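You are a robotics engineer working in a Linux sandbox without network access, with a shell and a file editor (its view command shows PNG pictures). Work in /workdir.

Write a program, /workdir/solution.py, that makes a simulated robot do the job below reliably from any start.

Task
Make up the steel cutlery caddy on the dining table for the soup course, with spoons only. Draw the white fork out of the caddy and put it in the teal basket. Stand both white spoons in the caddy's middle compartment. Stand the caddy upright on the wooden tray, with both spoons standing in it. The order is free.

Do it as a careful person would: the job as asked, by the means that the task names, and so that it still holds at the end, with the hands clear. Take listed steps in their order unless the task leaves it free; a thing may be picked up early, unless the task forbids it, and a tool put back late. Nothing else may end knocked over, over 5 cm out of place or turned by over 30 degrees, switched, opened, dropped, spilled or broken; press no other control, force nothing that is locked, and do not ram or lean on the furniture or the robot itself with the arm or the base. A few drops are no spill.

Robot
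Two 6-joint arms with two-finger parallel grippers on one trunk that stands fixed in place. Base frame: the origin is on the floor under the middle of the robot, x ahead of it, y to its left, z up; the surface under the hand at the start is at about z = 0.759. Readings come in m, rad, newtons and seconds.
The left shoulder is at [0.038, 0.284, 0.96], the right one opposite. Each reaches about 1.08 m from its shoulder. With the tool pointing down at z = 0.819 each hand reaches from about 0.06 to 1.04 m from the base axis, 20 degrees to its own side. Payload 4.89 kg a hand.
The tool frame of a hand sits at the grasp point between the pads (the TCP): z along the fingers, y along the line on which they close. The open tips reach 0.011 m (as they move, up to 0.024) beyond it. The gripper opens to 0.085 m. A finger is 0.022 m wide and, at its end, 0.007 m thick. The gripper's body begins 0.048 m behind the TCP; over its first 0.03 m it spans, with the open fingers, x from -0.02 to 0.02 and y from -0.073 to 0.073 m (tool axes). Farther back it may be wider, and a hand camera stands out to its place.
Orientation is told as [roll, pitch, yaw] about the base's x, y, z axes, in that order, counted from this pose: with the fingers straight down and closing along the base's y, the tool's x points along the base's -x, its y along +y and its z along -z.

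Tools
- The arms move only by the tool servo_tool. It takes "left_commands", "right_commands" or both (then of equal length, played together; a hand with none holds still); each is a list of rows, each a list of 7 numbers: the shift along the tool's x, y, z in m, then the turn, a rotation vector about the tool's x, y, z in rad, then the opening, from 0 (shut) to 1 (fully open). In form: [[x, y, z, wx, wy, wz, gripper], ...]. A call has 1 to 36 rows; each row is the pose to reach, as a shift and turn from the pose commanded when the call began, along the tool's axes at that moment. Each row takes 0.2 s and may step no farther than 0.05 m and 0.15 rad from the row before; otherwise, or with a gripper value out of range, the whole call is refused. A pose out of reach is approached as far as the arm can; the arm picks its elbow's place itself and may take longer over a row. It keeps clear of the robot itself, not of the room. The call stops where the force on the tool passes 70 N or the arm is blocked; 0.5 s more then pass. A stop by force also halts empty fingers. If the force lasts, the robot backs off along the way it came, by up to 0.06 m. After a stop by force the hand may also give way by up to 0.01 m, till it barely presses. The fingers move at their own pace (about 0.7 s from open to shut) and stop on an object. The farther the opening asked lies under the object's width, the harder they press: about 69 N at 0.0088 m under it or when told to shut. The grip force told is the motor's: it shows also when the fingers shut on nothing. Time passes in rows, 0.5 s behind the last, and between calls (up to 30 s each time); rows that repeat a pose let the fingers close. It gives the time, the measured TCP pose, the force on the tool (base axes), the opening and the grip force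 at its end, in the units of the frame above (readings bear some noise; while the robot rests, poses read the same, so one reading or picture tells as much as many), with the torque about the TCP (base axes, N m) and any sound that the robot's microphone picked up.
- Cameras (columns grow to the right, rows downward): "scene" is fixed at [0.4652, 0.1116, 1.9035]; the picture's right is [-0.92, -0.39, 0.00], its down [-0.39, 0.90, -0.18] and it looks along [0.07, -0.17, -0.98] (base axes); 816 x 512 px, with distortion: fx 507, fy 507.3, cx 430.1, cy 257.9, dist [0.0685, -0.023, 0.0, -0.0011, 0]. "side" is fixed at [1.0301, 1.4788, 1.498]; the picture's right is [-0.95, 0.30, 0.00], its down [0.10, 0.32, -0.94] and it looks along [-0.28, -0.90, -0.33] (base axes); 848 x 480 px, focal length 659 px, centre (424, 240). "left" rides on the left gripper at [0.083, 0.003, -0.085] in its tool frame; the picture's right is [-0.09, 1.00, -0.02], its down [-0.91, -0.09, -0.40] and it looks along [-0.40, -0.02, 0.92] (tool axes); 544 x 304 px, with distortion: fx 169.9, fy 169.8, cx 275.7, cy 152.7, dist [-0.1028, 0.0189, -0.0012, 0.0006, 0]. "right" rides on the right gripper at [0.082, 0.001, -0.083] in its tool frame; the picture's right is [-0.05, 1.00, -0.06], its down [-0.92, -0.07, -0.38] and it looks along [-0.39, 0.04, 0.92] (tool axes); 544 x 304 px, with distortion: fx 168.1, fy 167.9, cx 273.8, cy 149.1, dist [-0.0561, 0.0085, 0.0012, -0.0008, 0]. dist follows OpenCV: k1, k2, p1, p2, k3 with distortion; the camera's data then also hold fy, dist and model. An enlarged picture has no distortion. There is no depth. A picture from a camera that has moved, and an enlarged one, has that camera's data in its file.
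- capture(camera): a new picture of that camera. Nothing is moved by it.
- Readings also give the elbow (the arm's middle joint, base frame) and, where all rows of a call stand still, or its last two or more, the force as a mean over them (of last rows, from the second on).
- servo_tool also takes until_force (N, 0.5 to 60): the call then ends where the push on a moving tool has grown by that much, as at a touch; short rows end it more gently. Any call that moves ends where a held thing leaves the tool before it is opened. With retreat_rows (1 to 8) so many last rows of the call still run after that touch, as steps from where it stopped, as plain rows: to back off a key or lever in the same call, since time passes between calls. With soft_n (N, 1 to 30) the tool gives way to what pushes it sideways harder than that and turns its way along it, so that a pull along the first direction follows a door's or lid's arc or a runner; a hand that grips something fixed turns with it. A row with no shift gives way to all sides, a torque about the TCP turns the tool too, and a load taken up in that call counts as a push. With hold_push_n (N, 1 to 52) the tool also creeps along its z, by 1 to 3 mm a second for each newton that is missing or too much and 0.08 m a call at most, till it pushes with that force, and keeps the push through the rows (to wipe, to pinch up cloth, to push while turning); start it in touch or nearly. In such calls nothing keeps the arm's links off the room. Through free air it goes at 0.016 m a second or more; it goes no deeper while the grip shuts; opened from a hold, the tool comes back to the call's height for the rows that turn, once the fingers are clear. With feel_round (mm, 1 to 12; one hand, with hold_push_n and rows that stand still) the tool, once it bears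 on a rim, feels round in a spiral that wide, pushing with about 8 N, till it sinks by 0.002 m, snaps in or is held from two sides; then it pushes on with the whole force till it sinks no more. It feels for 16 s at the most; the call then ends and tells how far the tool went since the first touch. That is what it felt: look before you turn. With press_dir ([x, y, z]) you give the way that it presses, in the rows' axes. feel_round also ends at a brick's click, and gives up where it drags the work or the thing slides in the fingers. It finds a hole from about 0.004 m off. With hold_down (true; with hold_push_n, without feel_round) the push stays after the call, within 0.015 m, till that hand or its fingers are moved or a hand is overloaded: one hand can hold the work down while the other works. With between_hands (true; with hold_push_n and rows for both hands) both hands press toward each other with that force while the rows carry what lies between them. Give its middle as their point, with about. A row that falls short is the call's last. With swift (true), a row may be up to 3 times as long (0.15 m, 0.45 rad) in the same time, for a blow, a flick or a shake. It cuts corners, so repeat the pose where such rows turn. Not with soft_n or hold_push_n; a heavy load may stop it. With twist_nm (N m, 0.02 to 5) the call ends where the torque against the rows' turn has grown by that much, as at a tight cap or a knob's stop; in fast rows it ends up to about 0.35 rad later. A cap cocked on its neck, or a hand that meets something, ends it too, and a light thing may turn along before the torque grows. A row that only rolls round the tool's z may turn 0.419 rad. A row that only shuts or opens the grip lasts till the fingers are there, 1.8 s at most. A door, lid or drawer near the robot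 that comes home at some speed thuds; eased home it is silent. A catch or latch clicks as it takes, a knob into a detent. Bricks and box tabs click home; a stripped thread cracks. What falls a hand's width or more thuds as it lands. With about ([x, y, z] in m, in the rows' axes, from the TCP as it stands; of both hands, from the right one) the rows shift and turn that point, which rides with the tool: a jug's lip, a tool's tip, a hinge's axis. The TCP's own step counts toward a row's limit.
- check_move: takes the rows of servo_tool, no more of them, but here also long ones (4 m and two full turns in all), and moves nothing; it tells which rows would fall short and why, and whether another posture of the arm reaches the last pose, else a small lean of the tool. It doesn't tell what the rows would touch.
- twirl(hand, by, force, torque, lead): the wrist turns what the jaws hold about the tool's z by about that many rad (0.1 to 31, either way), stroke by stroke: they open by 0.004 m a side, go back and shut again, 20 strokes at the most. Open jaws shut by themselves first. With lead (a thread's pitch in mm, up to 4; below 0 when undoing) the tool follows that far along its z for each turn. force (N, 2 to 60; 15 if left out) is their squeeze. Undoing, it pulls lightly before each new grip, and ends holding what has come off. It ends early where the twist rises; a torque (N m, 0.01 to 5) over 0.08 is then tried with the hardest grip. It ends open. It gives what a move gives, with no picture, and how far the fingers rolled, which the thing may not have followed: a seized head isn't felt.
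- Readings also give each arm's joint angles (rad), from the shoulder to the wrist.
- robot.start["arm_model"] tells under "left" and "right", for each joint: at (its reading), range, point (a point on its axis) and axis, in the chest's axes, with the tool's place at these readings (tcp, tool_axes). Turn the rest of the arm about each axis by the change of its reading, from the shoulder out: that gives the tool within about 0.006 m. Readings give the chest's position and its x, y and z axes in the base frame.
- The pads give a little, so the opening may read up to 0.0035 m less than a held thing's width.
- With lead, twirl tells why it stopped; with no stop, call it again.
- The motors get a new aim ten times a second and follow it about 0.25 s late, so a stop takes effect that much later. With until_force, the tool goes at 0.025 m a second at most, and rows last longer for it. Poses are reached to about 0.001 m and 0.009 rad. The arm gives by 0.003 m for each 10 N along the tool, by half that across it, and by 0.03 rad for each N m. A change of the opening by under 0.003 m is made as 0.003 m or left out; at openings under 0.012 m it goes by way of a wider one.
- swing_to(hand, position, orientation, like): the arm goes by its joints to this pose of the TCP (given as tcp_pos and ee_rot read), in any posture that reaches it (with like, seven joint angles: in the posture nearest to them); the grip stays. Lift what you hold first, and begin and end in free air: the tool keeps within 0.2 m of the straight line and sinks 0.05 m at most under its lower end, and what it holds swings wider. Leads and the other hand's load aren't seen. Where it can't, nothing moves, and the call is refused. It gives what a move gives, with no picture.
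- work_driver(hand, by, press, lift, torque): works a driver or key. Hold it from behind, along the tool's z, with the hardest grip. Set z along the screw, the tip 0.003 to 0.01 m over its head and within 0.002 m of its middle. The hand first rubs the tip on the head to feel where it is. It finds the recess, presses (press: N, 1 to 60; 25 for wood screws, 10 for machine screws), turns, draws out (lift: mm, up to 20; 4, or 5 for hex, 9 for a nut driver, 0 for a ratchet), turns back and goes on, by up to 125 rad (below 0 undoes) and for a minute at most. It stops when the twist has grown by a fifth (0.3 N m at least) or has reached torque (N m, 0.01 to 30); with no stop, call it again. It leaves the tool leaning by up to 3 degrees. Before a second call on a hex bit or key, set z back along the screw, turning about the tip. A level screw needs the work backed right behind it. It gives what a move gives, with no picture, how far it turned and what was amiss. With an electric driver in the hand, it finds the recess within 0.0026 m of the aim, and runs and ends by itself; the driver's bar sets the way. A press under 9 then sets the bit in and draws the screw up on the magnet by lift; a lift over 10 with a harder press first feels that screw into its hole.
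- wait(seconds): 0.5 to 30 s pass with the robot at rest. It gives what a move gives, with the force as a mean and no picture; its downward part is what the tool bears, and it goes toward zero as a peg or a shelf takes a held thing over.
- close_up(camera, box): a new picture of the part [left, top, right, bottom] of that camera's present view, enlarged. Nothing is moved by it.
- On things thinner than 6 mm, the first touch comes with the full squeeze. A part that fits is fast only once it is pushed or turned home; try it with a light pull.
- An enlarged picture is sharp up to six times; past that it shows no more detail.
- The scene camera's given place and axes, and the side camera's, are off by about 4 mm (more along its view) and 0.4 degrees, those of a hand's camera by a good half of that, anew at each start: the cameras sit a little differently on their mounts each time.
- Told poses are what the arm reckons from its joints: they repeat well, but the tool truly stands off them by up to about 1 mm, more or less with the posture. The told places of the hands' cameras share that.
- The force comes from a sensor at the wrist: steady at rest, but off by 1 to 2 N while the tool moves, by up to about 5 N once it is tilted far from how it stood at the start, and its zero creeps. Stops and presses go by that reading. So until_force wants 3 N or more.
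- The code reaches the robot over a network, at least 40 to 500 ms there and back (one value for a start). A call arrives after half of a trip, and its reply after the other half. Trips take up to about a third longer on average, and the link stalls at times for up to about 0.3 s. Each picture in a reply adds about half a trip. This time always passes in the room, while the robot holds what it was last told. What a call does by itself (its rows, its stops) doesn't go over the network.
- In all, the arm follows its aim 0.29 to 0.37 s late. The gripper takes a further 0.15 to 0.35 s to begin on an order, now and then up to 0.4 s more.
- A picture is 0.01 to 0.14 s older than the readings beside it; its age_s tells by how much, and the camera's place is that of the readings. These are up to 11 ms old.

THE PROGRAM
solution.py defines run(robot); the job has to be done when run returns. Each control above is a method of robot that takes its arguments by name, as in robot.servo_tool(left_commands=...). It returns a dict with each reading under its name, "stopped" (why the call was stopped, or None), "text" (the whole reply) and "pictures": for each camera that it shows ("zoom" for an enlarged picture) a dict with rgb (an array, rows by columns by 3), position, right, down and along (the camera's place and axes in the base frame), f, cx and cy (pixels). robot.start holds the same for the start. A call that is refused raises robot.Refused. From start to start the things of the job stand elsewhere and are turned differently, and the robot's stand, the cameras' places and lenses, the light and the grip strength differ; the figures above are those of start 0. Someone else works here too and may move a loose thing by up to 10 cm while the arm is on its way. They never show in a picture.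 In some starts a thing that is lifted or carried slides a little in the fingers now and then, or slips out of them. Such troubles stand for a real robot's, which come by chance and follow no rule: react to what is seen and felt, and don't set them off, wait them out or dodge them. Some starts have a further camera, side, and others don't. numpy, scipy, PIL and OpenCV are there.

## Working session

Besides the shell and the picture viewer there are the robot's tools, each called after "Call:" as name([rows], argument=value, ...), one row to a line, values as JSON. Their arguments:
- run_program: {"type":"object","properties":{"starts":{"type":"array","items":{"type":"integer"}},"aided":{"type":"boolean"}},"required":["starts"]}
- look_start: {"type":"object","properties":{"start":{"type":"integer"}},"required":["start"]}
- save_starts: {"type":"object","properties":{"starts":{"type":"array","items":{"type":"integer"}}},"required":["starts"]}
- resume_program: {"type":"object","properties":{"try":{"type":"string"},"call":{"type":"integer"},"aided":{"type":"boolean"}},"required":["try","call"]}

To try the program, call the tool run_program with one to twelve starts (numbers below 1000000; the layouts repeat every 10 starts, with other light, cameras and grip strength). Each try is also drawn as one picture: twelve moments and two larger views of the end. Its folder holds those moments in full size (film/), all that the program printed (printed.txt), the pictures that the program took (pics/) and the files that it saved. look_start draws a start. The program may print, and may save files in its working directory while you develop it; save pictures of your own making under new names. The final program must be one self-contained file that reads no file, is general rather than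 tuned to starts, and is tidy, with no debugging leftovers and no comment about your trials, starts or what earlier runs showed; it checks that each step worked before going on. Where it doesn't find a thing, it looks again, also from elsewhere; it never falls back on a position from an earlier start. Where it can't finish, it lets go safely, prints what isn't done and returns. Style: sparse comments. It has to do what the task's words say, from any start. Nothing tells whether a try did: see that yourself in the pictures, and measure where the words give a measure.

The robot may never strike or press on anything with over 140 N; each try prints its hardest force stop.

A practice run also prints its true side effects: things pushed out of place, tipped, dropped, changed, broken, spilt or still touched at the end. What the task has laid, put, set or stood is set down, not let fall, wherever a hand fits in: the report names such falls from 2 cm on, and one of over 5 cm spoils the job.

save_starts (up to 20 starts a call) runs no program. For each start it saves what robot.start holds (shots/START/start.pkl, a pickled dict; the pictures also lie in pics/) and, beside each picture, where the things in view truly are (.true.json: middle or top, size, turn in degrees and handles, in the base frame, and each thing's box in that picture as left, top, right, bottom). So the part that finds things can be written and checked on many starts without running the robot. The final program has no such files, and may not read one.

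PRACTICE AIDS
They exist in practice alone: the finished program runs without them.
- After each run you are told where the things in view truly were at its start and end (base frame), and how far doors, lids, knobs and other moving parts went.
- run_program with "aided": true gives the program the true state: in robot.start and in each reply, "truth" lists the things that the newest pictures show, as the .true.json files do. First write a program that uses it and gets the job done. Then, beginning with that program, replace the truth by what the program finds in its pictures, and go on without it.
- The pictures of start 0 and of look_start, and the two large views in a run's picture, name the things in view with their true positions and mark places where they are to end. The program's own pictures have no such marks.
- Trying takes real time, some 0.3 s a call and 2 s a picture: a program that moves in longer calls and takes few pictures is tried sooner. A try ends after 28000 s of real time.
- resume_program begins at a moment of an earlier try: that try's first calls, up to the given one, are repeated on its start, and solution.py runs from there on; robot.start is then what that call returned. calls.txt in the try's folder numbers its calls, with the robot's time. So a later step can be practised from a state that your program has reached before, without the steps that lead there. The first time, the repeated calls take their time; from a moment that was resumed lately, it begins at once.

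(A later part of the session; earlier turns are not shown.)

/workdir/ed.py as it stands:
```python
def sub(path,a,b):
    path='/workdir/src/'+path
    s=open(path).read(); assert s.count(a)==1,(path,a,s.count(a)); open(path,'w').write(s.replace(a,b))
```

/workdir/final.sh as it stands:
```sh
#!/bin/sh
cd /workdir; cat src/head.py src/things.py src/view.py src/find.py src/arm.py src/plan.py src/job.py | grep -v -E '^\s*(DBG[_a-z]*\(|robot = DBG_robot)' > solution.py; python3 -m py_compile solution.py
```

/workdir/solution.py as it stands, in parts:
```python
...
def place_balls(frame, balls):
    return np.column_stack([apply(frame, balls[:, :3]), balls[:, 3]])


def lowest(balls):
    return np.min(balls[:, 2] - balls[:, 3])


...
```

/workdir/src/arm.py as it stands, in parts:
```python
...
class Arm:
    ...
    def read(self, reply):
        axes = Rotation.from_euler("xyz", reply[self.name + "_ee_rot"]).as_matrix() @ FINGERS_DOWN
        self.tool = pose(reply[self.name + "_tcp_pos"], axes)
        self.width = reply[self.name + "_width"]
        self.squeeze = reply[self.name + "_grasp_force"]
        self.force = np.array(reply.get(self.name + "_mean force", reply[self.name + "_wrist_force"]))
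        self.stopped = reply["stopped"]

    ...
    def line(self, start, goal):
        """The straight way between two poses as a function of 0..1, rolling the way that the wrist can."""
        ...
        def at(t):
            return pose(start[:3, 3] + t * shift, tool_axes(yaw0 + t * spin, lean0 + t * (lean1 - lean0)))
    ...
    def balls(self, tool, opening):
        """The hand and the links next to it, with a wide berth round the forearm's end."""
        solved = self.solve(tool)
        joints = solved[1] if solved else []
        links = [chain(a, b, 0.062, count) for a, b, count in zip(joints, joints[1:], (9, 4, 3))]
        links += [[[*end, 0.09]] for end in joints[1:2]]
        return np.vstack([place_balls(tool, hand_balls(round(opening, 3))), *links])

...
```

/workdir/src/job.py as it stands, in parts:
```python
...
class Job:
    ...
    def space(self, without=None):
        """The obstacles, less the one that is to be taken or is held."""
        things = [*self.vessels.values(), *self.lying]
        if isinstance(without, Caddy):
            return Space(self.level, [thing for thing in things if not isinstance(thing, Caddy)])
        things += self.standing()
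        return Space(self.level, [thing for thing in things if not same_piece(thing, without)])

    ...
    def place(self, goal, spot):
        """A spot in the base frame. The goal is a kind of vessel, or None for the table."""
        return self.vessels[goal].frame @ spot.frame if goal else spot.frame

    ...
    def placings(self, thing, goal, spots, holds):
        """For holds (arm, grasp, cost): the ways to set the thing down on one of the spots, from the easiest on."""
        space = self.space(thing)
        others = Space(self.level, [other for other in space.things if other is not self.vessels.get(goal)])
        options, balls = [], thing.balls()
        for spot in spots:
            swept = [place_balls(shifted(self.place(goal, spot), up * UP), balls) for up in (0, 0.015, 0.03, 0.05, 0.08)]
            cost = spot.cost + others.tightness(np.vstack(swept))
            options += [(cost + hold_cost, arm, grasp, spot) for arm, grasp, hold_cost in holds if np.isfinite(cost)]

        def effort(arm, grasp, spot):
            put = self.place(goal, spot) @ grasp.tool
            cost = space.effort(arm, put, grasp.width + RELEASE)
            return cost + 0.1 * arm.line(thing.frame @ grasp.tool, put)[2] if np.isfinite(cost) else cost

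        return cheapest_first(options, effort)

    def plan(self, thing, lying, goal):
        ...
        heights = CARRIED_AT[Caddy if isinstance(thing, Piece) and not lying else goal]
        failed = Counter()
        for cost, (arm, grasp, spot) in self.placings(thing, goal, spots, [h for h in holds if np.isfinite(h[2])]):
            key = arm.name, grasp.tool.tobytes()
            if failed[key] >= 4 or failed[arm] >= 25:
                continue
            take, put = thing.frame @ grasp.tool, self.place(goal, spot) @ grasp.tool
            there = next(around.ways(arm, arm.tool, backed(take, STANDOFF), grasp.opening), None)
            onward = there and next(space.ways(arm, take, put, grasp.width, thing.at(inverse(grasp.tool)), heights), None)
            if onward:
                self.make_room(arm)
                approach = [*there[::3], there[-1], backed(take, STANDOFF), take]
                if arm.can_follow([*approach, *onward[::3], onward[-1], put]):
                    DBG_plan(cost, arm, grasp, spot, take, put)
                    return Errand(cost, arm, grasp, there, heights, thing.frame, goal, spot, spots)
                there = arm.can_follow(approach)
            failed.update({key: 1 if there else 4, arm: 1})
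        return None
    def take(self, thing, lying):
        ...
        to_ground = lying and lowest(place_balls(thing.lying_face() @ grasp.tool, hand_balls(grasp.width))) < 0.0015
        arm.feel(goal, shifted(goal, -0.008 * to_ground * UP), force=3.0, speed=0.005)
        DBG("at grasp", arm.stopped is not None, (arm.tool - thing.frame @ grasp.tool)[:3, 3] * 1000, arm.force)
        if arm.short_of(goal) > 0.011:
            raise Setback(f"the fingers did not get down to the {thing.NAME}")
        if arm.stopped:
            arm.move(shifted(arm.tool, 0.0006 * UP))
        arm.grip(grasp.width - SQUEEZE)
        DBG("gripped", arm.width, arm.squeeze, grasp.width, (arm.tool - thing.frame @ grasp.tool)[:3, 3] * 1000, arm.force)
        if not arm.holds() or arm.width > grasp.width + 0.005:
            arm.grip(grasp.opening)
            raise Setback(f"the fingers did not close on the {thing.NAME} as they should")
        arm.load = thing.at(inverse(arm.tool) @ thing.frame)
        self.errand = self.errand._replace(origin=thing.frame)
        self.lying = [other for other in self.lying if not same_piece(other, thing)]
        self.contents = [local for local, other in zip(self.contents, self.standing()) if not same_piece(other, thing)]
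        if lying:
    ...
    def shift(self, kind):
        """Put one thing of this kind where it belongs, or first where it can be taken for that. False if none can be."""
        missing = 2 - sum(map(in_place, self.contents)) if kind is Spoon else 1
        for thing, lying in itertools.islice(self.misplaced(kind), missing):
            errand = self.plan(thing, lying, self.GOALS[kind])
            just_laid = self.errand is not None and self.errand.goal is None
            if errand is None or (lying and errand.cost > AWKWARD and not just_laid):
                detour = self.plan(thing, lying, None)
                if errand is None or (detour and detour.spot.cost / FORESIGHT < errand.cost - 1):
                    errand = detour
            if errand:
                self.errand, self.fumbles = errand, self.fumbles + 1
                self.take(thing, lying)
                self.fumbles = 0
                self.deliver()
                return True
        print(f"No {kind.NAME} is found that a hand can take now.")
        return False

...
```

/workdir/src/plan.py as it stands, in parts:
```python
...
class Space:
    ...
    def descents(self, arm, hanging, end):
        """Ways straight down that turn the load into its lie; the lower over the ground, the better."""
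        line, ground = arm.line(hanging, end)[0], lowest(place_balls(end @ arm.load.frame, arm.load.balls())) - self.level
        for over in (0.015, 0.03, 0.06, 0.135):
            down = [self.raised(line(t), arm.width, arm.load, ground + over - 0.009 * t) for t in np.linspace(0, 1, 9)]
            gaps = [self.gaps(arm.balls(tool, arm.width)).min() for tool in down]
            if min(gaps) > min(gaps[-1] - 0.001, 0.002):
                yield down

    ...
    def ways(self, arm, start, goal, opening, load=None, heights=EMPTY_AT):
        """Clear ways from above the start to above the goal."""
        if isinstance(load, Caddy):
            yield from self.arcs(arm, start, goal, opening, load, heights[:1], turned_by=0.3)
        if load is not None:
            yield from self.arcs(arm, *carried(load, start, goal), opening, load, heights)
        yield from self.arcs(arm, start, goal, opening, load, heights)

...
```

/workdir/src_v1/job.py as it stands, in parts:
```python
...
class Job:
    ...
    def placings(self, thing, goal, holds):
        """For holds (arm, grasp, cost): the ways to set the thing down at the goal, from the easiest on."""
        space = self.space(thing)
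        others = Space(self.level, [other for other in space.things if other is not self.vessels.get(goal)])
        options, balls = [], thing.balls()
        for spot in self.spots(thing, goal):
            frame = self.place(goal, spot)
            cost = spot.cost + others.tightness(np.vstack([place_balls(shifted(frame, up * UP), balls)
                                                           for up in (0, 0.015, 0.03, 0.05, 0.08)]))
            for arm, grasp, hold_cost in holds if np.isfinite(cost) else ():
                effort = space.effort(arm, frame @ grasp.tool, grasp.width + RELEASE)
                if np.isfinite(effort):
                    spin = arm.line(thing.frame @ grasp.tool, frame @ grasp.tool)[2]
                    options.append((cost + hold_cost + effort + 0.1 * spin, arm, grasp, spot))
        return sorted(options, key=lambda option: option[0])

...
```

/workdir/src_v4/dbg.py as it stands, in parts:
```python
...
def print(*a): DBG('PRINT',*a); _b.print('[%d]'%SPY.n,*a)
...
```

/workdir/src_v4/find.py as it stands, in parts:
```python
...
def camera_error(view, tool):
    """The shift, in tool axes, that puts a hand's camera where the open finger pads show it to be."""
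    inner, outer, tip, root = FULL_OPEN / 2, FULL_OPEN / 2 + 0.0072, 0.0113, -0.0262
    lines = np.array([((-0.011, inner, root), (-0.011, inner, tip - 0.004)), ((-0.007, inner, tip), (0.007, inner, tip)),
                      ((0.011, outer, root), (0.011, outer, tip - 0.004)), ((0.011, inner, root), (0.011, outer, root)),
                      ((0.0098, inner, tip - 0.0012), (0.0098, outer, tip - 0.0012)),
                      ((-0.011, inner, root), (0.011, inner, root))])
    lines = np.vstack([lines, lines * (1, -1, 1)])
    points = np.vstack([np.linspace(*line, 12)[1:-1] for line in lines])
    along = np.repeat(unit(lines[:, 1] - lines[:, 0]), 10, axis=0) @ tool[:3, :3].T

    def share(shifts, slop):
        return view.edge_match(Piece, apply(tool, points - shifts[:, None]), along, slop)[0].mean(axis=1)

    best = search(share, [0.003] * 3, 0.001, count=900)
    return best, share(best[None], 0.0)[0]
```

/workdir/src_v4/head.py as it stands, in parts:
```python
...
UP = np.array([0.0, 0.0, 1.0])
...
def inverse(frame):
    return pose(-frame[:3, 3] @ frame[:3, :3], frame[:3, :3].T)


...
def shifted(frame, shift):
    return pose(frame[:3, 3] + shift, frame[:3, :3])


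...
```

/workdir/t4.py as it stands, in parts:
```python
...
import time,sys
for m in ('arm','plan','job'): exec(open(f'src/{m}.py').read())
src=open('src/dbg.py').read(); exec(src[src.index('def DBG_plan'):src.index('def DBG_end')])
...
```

```bash
cd /workdir && for n in 846 1214 1566 1597 1718; do sed -n "${n}p" solution.py; done; cat > e_tmp.py <<'E'
from ed import sub
sub('arm.py','''        self.squeeze = reply[self.name + "_grasp_force"]
''','')
sub('job.py','DBG("gripped", arm.width, arm.squeeze,','DBG("gripped", arm.width, SPY.last[arm.name + "_grasp_force"],')
sub('find.py','''    lines = np.array([((-0.011, inner, root), (-0.011, inner, tip - 0.004)), ((-0.007, inner, tip), (0.007, inner, tip)),
                      ((0.011, outer, root), (0.011, outer, tip - 0.004)), ((0.011, inner, root), (0.011, outer, root)),
''','''    lines = np.array([((-0.011, inner, root), (-0.011, inner, tip - 0.004)),
                      ((-0.007, inner, tip), (0.007, inner, tip)),
                      ((0.011, outer, root), (0.011, outer, tip - 0.004)),
                      ((0.011, inner, root), (0.011, outer, root)),
''')
sub('plan.py','''        line, ground = arm.line(hanging, end)[0], lowest(place_balls(end @ arm.load.frame, arm.load.balls())) - self.level
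''','''        line = arm.line(hanging, end)[0]
        ground = lowest(place_balls(end @ arm.load.frame, arm.load.balls())) - self.level
''')
sub('job.py','''            swept = [place_balls(shifted(self.place(goal, spot), up * UP), balls) for up in (0, 0.015, 0.03, 0.05, 0.08)]
''','''            frame = self.place(goal, spot)
            swept = [place_balls(shifted(frame, up * UP), balls) for up in (0, 0.015, 0.03, 0.05, 0.08)]
''')
sub('job.py','''            onward = there and next(space.ways(arm, take, put, grasp.width, thing.at(inverse(grasp.tool)), heights), None)
''','''            load = thing.at(inverse(grasp.tool))
            onward = there and next(space.ways(arm, take, put, grasp.width, load, heights), None)
''')
sub('job.py','''"""Put one thing of this kind where it belongs, or first where it can be taken for that. False if none can be."""''','''"""Put one such thing where it belongs, or first where it can be taken for that. False if none can be."""''')
for m in ('things','view','find','arm','plan','job'):
    s=open(f'src/{m}.py').read(); open(f'src/{m}.py','w').write('\n\n'+s.strip('\n')+'\n')
s=open('src/head.py').read(); open('src/head.py','w').write(s.strip('\n')+'\n')
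E
python3 e_tmp.py; ./final.sh; awk 'length>120' solution.py; wc -l solution.py; cp -r src src_v5; md5sum solution.py
```

```text
    lines = np.array([((-0.011, inner, root), (-0.011, inner, tip - 0.004)), ((-0.007, inner, tip), (0.007, inner, tip)),
        line, ground = arm.line(hanging, end)[0], lowest(place_balls(end @ arm.load.frame, arm.load.balls())) - self.level
            swept = [place_balls(shifted(self.place(goal, spot), up * UP), balls) for up in (0, 0.015, 0.03, 0.05, 0.08)]
            onward = there and next(space.ways(arm, take, put, grasp.width, thing.at(inverse(grasp.tool)), heights), None)
        """Put one thing of this kind where it belongs, or first where it can be taken for that. False if none can be."""
1780 solution.py
40e07f4a3e9f926fb9a96cee3dc285ed  solution.py
```

Call:
run_program(starts=[180,181,182,183,184,185,186,187,188,189,190,191])

```text
start 180: the program ran to its end; ended at 441 s after 234 calls; force stops 0; side effects: none; picture: runs/025_start180/film.png
truly, at the start (base frame, m): plastic fork middle [0.586, -0.031, 0.847], turned -11.0 degrees; slotted basket middle [0.442, -0.295, 0.817], turned 130.0 degrees; plastic spoon middle [0.293, -0.051, 0.765], turned -99.0 degrees; middle caddy compartment top [0.596, 0.03, 0.769], turned -116.0 degrees; plastic spoon middle [0.419, 0.171, 0.765], turned -139.0 degrees; cutlery caddy middle [0.596, 0.03, 0.822], turned -116.0 degrees; tray top [0.861, 0.034, 0.768], turned 89.0 degrees
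truly, at the end (base frame, m): plastic fork middle [0.427, -0.278, 0.769], turned -19.0 degrees; slotted basket middle [0.441, -0.295, 0.817], turned 130.0 degrees; plastic spoon middle [0.843, 0.052, 0.853], turned 178.0 degrees; middle caddy compartment top [0.862, 0.068, 0.777], turned -1.0 degrees; plastic spoon middle [0.869, 0.069, 0.849], turned -1.0 degrees; cutlery caddy middle [0.862, 0.068, 0.83], turned -1.0 degrees; tray top [0.862, 0.034, 0.768], turned 89.0 degrees
Done.

start 181: the program ran to its end; ended at 600 s after 307 calls; force stops 0; side effects: none; picture: runs/025_start181/film.png
truly, at the start (base frame, m): plastic fork middle [0.849, -0.08, 0.848], turned -43.0 degrees; slotted basket middle [0.925, -0.308, 0.817], turned -144.0 degrees; plastic spoon middle [0.522, -0.045, 0.765], turned 142.0 degrees; middle caddy compartment top [0.874, -0.023, 0.769], turned -134.0 degrees; plastic spoon middle [0.701, 0.097, 0.765], turned 136.0 degrees; cutlery caddy middle [0.874, -0.023, 0.822], turned -134.0 degrees; tray top [1.022, 0.229, 0.769], turned -51.0 degrees
truly, at the end (base frame, m): plastic fork middle [0.942, -0.293, 0.77], turned -116.0 degrees; slotted basket middle [0.925, -0.308, 0.817], turned -144.0 degrees; plastic spoon middle [0.992, 0.283, 0.848], turned 0.0 degrees; middle caddy compartment top [0.979, 0.285, 0.779], turned -142.0 degrees; plastic spoon middle [0.972, 0.306, 0.85], turned 42.0 degrees; cutlery caddy middle [0.979, 0.285, 0.832], turned -142.0 degrees; tray top [1.022, 0.229, 0.769], turned -51.0 degrees
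Looking again: the right arm did not get through: stopped in row 6 (right hand): the held thing left the tool; the commanded pose is now the measured one.
Looking again: the spoon can't be set down in its place as it is held.
Looking again: the caddy has slipped out of the fingers.
Done.

start 182: the program ran to its end; ended at 365 s after 180 calls; force stops 0; side effects: none; picture: runs/025_start182/film.png
truly, at the start (base frame, m): plastic fork middle [0.81, -0.191, 0.851], turned 70.0 degrees; slotted basket middle [0.331, -0.214, 0.82], turned 85.0 degrees; plastic spoon middle [0.551, -0.154, 0.768], turned 89.0 degrees; middle caddy compartment top [0.748, -0.19, 0.772], turned -21.0 degrees; plastic spoon middle [0.495, 0.061, 0.768], turned -133.0 degrees; cutlery caddy middle [0.748, -0.19, 0.825], turned -21.0 degrees; tray top [1.022, -0.074, 0.771], turned -90.0 degrees
truly, at the end (base frame, m): plastic fork middle [0.329, -0.239, 0.772], turned 52.0 degrees; slotted basket middle [0.331, -0.214, 0.82], turned 85.0 degrees; plastic spoon middle [1.022, -0.093, 0.851], turned 10.0 degrees; middle caddy compartment top [1.022, -0.107, 0.78], turned -150.0 degrees; plastic spoon middle [1.035, -0.112, 0.849], turned -5.0 degrees; cutlery caddy middle [1.022, -0.107, 0.833], turned -150.0 degrees; tray top [1.022, -0.074, 0.771], turned -90.0 degrees
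Looking again: the spoon has slipped out of the fingers.
Done.

start 183: the program ran to its end; ended at 464 s after 239 calls; force stops 0; side effects: none; picture: runs/025_start183/film.png
truly, at the start (base frame, m): plastic fork middle [0.675, 0.169, 0.843], turned -98.0 degrees; slotted basket middle [0.488, -0.309, 0.813], turned 147.0 degrees; plastic spoon middle [0.564, -0.161, 0.761], turned 169.0 degrees; middle caddy compartment top [0.736, 0.176, 0.765], turned 170.0 degrees; plastic spoon middle [0.423, 0.044, 0.761], turned -115.0 degrees; cutlery caddy middle [0.736, 0.176, 0.818], turned 170.0 degrees; tray top [0.97, -0.19, 0.764], turned 171.0 degrees
truly, at the end (base frame, m): plastic fork middle [0.51, -0.32, 0.766], turned 178.0 degrees; slotted basket middle [0.489, -0.309, 0.813], turned 148.0 degrees; plastic spoon middle [0.99, -0.183, 0.846], turned 81.0 degrees; middle caddy compartment top [0.968, -0.188, 0.774], turned -96.0 degrees; plastic spoon middle [0.958, -0.18, 0.845], turned 103.0 degrees; cutlery caddy middle [0.968, -0.188, 0.827], turned -96.0 degrees; tray top [0.97, -0.19, 0.764], turned 171.0 degrees
Done.

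start 184: the program ran to its end; ended at 349 s after 185 calls; force stops 0; side effects: none; picture: runs/025_start184/film.png
truly, at the start (base frame, m): plastic fork middle [0.709, -0.155, 0.851], turned 18.0 degrees; slotted basket middle [0.528, -0.293, 0.82], turned 104.0 degrees; plastic spoon middle [0.473, 0.044, 0.769], turned -81.0 degrees; middle caddy compartment top [0.671, -0.106, 0.772], turned -72.0 degrees; plastic spoon middle [0.333, 0.13, 0.769], turned 60.0 degrees; cutlery caddy middle [0.671, -0.106, 0.825], turned -72.0 degrees; tray top [0.939, -0.056, 0.772], turned -73.0 degrees
truly, at the end (base frame, m): plastic fork middle [0.53, -0.316, 0.773], turned 71.0 degrees; slotted basket middle [0.526, -0.294, 0.82], turned 104.0 degrees; plastic spoon middle [0.922, -0.045, 0.853], turned 16.0 degrees; middle caddy compartment top [0.92, -0.061, 0.781], turned 16.0 degrees; plastic spoon middle [0.913, -0.063, 0.853], turned -164.0 degrees; cutlery caddy middle [0.92, -0.061, 0.834], turned 16.0 degrees; tray top [0.939, -0.056, 0.772], turned -73.0 degrees
Done.

start 185: the program ran to its end; ended at 585 s after 295 calls; force stops 0; side effects: none; picture: runs/025_start185/film.png
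truly, at the start (base frame, m): plastic fork middle [0.635, -0.277, 0.844], turned -53.0 degrees; slotted basket middle [0.559, -0.426, 0.813], turned 15.0 degrees; plastic spoon middle [0.658, 0.089, 0.761], turned -48.0 degrees; middle caddy compartment top [0.669, -0.225, 0.765], turned -143.0 degrees; plastic spoon middle [0.382, 0.142, 0.761], turned 69.0 degrees; cutlery caddy middle [0.669, -0.225, 0.818], turned -143.0 degrees; tray top [1.02, -0.283, 0.764], turned 84.0 degrees
truly, at the end (base frame, m): plastic fork middle [0.536, -0.429, 0.765], turned -19.0 degrees; slotted basket middle [0.558, -0.425, 0.813], turned 15.0 degrees; plastic spoon middle [1.022, -0.304, 0.846], turned -11.0 degrees; middle caddy compartment top [1.014, -0.318, 0.773], turned 174.0 degrees; plastic spoon middle [1.021, -0.322, 0.845], turned -6.0 degrees; cutlery caddy middle [1.014, -0.318, 0.826], turned 174.0 degrees; tray top [1.02, -0.283, 0.764], turned 84.0 degrees
Looking again: the spoon has slipped out of the fingers.
Looking again: the fingers did not close on the spoon as they should.
Done.

start 186: the program ran to its end; ended at 430 s after 186 calls; force stops 0; side effects: none; picture: runs/025_start186/film.png
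truly, at the start (base frame, m): plastic fork middle [0.733, -0.066, 0.855], turned 118.0 degrees; slotted basket middle [0.427, -0.164, 0.825], turned 80.0 degrees; plastic spoon middle [0.756, 0.093, 0.773], turned -149.0 degrees; middle caddy compartment top [0.692, -0.103, 0.777], turned 22.0 degrees; plastic spoon middle [0.495, 0.227, 0.773], turned 65.0 degrees; cutlery caddy middle [0.692, -0.103, 0.83], turned 22.0 degrees; tray top [1.029, 0.056, 0.777], turned -87.0 degrees
truly, at the end (base frame, m): plastic fork middle [0.43, -0.192, 0.778], turned 118.0 degrees; slotted basket middle [0.432, -0.167, 0.825], turned 81.0 degrees; plastic spoon middle [1.029, 0.145, 0.858], turned 153.0 degrees; middle caddy compartment top [1.029, 0.129, 0.787], turned -27.0 degrees; plastic spoon middle [1.035, 0.124, 0.858], turned -27.0 degrees; cutlery caddy middle [1.029, 0.129, 0.84], turned -27.0 degrees; tray top [1.029, 0.056, 0.777], turned -87.0 degrees
Done.

start 187: the program ran to its end; ended at 404 s after 224 calls; force stops 0; side effects: none; picture: runs/025_start187/film.png
truly, at the start (base frame, m): plastic fork middle [0.676, 0.077, 0.853], turned 85.0 degrees; slotted basket middle [0.468, -0.148, 0.822], turned 40.0 degrees; plastic spoon middle [0.567, 0.251, 0.77], turned -92.0 degrees; middle caddy compartment top [0.616, 0.062, 0.774], turned -5.0 degrees; plastic spoon middle [0.332, 0.205, 0.77], turned -86.0 degrees; cutlery caddy middle [0.616, 0.062, 0.827], turned -5.0 degrees; tray top [0.898, 0.152, 0.774], turned 100.0 degrees
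truly, at the end (base frame, m): plastic fork middle [0.452, -0.164, 0.775], turned 71.0 degrees; slotted basket middle [0.468, -0.149, 0.822], turned 40.0 degrees; plastic spoon middle [0.905, 0.154, 0.855], turned 10.0 degrees; middle caddy compartment top [0.898, 0.151, 0.783], turned 10.0 degrees; plastic spoon middle [0.893, 0.135, 0.855], turned -170.0 degrees; cutlery caddy middle [0.898, 0.151, 0.836], turned 10.0 degrees; tray top [0.898, 0.152, 0.774], turned 100.0 degrees
Done.

start 188: the program ran to its end; ended at 463 s after 255 calls; force stops 0; side effects: none; picture: runs/025_start188/film.png
truly, at the start (base frame, m): plastic fork middle [0.559, -0.409, 0.855], turned -81.0 degrees; slotted basket middle [0.346, -0.232, 0.824], turned -132.0 degrees; plastic spoon middle [0.542, 0.011, 0.772], turned 14.0 degrees; middle caddy compartment top [0.613, -0.38, 0.776], turned -172.0 degrees; plastic spoon middle [0.339, -0.021, 0.772], turned -112.0 degrees; cutlery caddy middle [0.613, -0.38, 0.829], turned -172.0 degrees; tray top [0.907, -0.264, 0.775], turned 87.0 degrees
truly, at the end (base frame, m): plastic fork middle [0.328, -0.248, 0.776], turned 15.0 degrees; slotted basket middle [0.345, -0.232, 0.824], turned -132.0 degrees; plastic spoon middle [0.918, -0.264, 0.856], turned -3.0 degrees; middle caddy compartment top [0.911, -0.263, 0.785], turned 177.0 degrees; plastic spoon middle [0.904, -0.247, 0.856], turned 177.0 degrees; cutlery caddy middle [0.911, -0.263, 0.838], turned 177.0 degrees; tray top [0.907, -0.264, 0.775], turned 87.0 degrees
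Looking again: the spoon has been moved.
Done.

start 189: the program ran to its end; ended at 409 s after 225 calls; force stops 0; side effects: none; picture: runs/025_start189/film.png
truly, at the start (base frame, m): plastic fork middle [0.823, -0.189, 0.839], turned -47.0 degrees; slotted basket middle [0.637, -0.21, 0.808], turned -51.0 degrees; plastic spoon middle [0.407, 0.061, 0.756], turned -125.0 degrees; middle caddy compartment top [0.852, -0.134, 0.76], turned -138.0 degrees; plastic spoon middle [0.488, -0.047, 0.756], turned -34.0 degrees; cutlery caddy middle [0.852, -0.134, 0.813], turned -138.0 degrees; tray top [0.81, 0.302, 0.76], turned 8.0 degrees; wooden tray middle [0.81, 0.302, 0.782], turned 8.0 degrees
truly, at the end (base frame, m): plastic fork middle [0.623, -0.193, 0.761], turned -84.0 degrees; slotted basket middle [0.637, -0.208, 0.808], turned -51.0 degrees; plastic spoon middle [0.795, 0.304, 0.84], turned 125.0 degrees; middle caddy compartment top [0.808, 0.299, 0.769], turned -81.0 degrees; plastic spoon middle [0.828, 0.31, 0.841], turned 92.0 degrees; cutlery caddy middle [0.808, 0.299, 0.822], turned -81.0 degrees; tray top [0.81, 0.302, 0.76], turned 8.0 degrees
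Done.

start 190: the program ran to its end; ended at 532 s after 257 calls; force stops 0; side effects: none; picture: runs/025_start190/film.png
truly, at the start (base frame, m): plastic fork middle [0.586, -0.031, 0.847], turned -11.0 degrees; slotted basket middle [0.442, -0.295, 0.817], turned 130.0 degrees; plastic spoon middle [0.293, -0.051, 0.765], turned -99.0 degrees; middle caddy compartment top [0.596, 0.03, 0.769], turned -116.0 degrees; plastic spoon middle [0.419, 0.171, 0.765], turned -139.0 degrees; cutlery caddy middle [0.596, 0.03, 0.822], turned -116.0 degrees; tray top [0.861, 0.034, 0.768], turned 89.0 degrees
truly, at the end (base frame, m): plastic fork middle [0.426, -0.276, 0.769], turned -18.0 degrees; slotted basket middle [0.442, -0.295, 0.817], turned 130.0 degrees; plastic spoon middle [0.856, 0.022, 0.85], turned 179.0 degrees; middle caddy compartment top [0.866, 0.034, 0.777], turned -2.0 degrees; plastic spoon middle [0.873, 0.045, 0.847], turned 28.0 degrees; cutlery caddy middle [0.866, 0.034, 0.83], turned -2.0 degrees; tray top [0.861, 0.034, 0.768], turned 89.0 degrees
Looking again: the spoon has slipped out of the fingers.
Looking again: the fingers did not close on the spoon as they should.
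Done.

start 191: the program ran to its end; ended at 396 s after 194 calls; force stops 0; side effects: none; picture: runs/025_start191/film.png
truly, at the start (base frame, m): plastic fork middle [0.849, -0.08, 0.848], turned -43.0 degrees; slotted basket middle [0.925, -0.308, 0.817], turned -144.0 degrees; plastic spoon middle [0.522, -0.045, 0.765], turned 142.0 degrees; middle caddy compartment top [0.874, -0.023, 0.769], turned -134.0 degrees; plastic spoon middle [0.701, 0.096, 0.765], turned 136.0 degrees; cutlery caddy middle [0.874, -0.023, 0.822], turned -134.0 degrees; tray top [1.022, 0.229, 0.769], turned -51.0 degrees
truly, at the end (base frame, m): plastic fork middle [0.944, -0.293, 0.77], turned -114.0 degrees; slotted basket middle [0.925, -0.308, 0.817], turned -144.0 degrees; plastic spoon middle [1.024, 0.245, 0.85], turned 58.0 degrees; middle caddy compartment top [1.027, 0.231, 0.779], turned -141.0 degrees; plastic spoon middle [1.045, 0.22, 0.85], turned 30.0 degrees; cutlery caddy middle [1.027, 0.231, 0.832], turned -141.0 degrees; tray top [1.022, 0.229, 0.769], turned -51.0 degrees
Done.
```

```bash
cd /workdir && md5sum solution.py && wc -l solution.py && ls runs | tail -14 && ls runs/025_start180 runs/025_start180/film | head -40 && ls runs/025_start180/pics | tail -8
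```

```text
40e07f4a3e9f926fb9a96cee3dc285ed  solution.py
1780 solution.py
023_start162
024_start141
025_start180
025_start181
025_start182
025_start183
025_start184
025_start185
025_start186
025_start187
025_start188
025_start189
025_start190
025_start191
runs/025_start180:
calls.txt
film
film.png
pics
printed.txt
solution.py

runs/025_start180/film:
00_0s.png
01_33s.png
02_69s.png
03_86s.png
04_107s.png
05_130s.png
06_168s.png
07_208s.png
08_252s.png
09_298s.png
10_377s.png
11_441s.png
257_zoom.json
257_zoom.png
258_zoom.json
258_zoom.png
261_zoom.json
261_zoom.png
267_zoom.json
267_zoom.png
```

View /workdir/runs/025_start181/film.png

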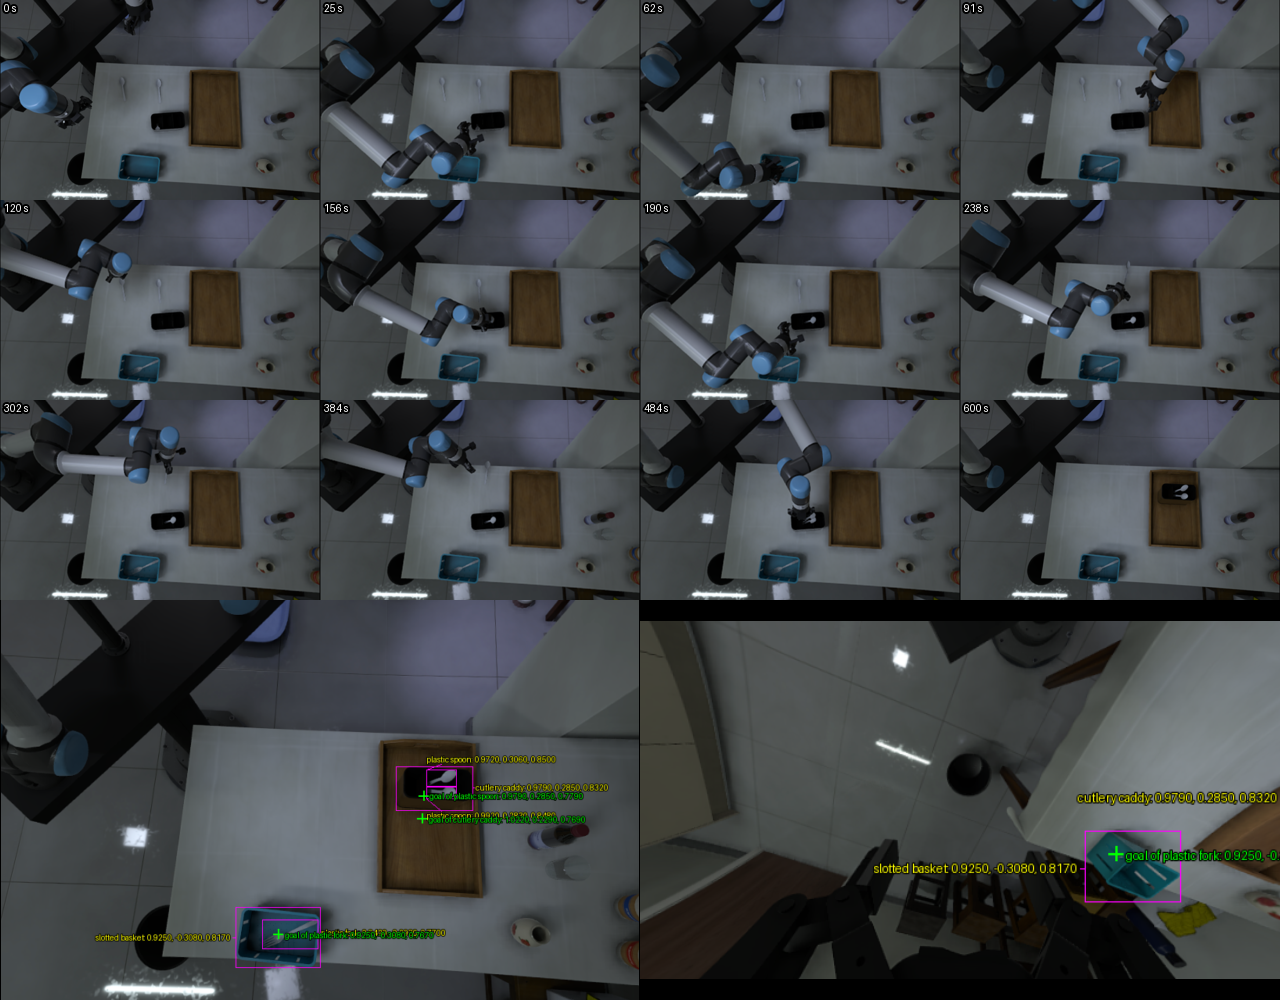

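```bash
cd /workdir && python3 -c "
from PIL import Image
print(Image.open('runs/025_start181/film.png').size)
"; for s in 180 181 182 185 190; do echo == $s; cat runs/025_start$s/printed.txt; done
```

```text
(1280, 1000)
== 180
Done.
== 181
Looking again: the right arm did not get through: stopped in row 6 (right hand): the held thing left the tool; the commanded pose is now the measured one.
Looking again: the spoon can't be set down in its place as it is held.
Looking again: the caddy has slipped out of the fingers.
Done.
== 182
Looking again: the spoon has slipped out of the fingers.
Done.
== 185
Looking again: the spoon has slipped out of the fingers.
Looking again: the fingers did not close on the spoon as they should.
Done.
== 190
Looking again: the spoon has slipped out of the fingers.
Looking again: the fingers did not close on the spoon as they should.
Done.
```

```bash
cd /workdir && cat > /tmp/m.py <<'E'
import sys,glob
from PIL import Image, ImageDraw
import numpy as np
pre=sys.argv[1]
ds=sorted(glob.glob(f'runs/{pre}_start*'))
for part in range(0,len(ds),6):
    W=Image.new('RGB',(1632,1536))
    for i,d in enumerate(ds[part:part+6]):
        f=sorted(glob.glob(d+'/film/*.png'))[-1]
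        im=Image.open(f).convert('RGB')
        a=np.asarray(im).astype(float)/255
        a=(a/np.percentile(a,99)).clip(0,1)**0.7
        im=Image.fromarray((a*255).astype('uint8')).resize((816,512))
        ImageDraw.Draw(im).text((5,5),d,fill='red')
        W.paste(im,((i%2)*816,(i//2)*512))
    W.save(f'/tmp/end_{part//6}.png')
print(Image.open(f).size)
E
python3 /tmp/m.py 025
```

```text
(640, 400)
```

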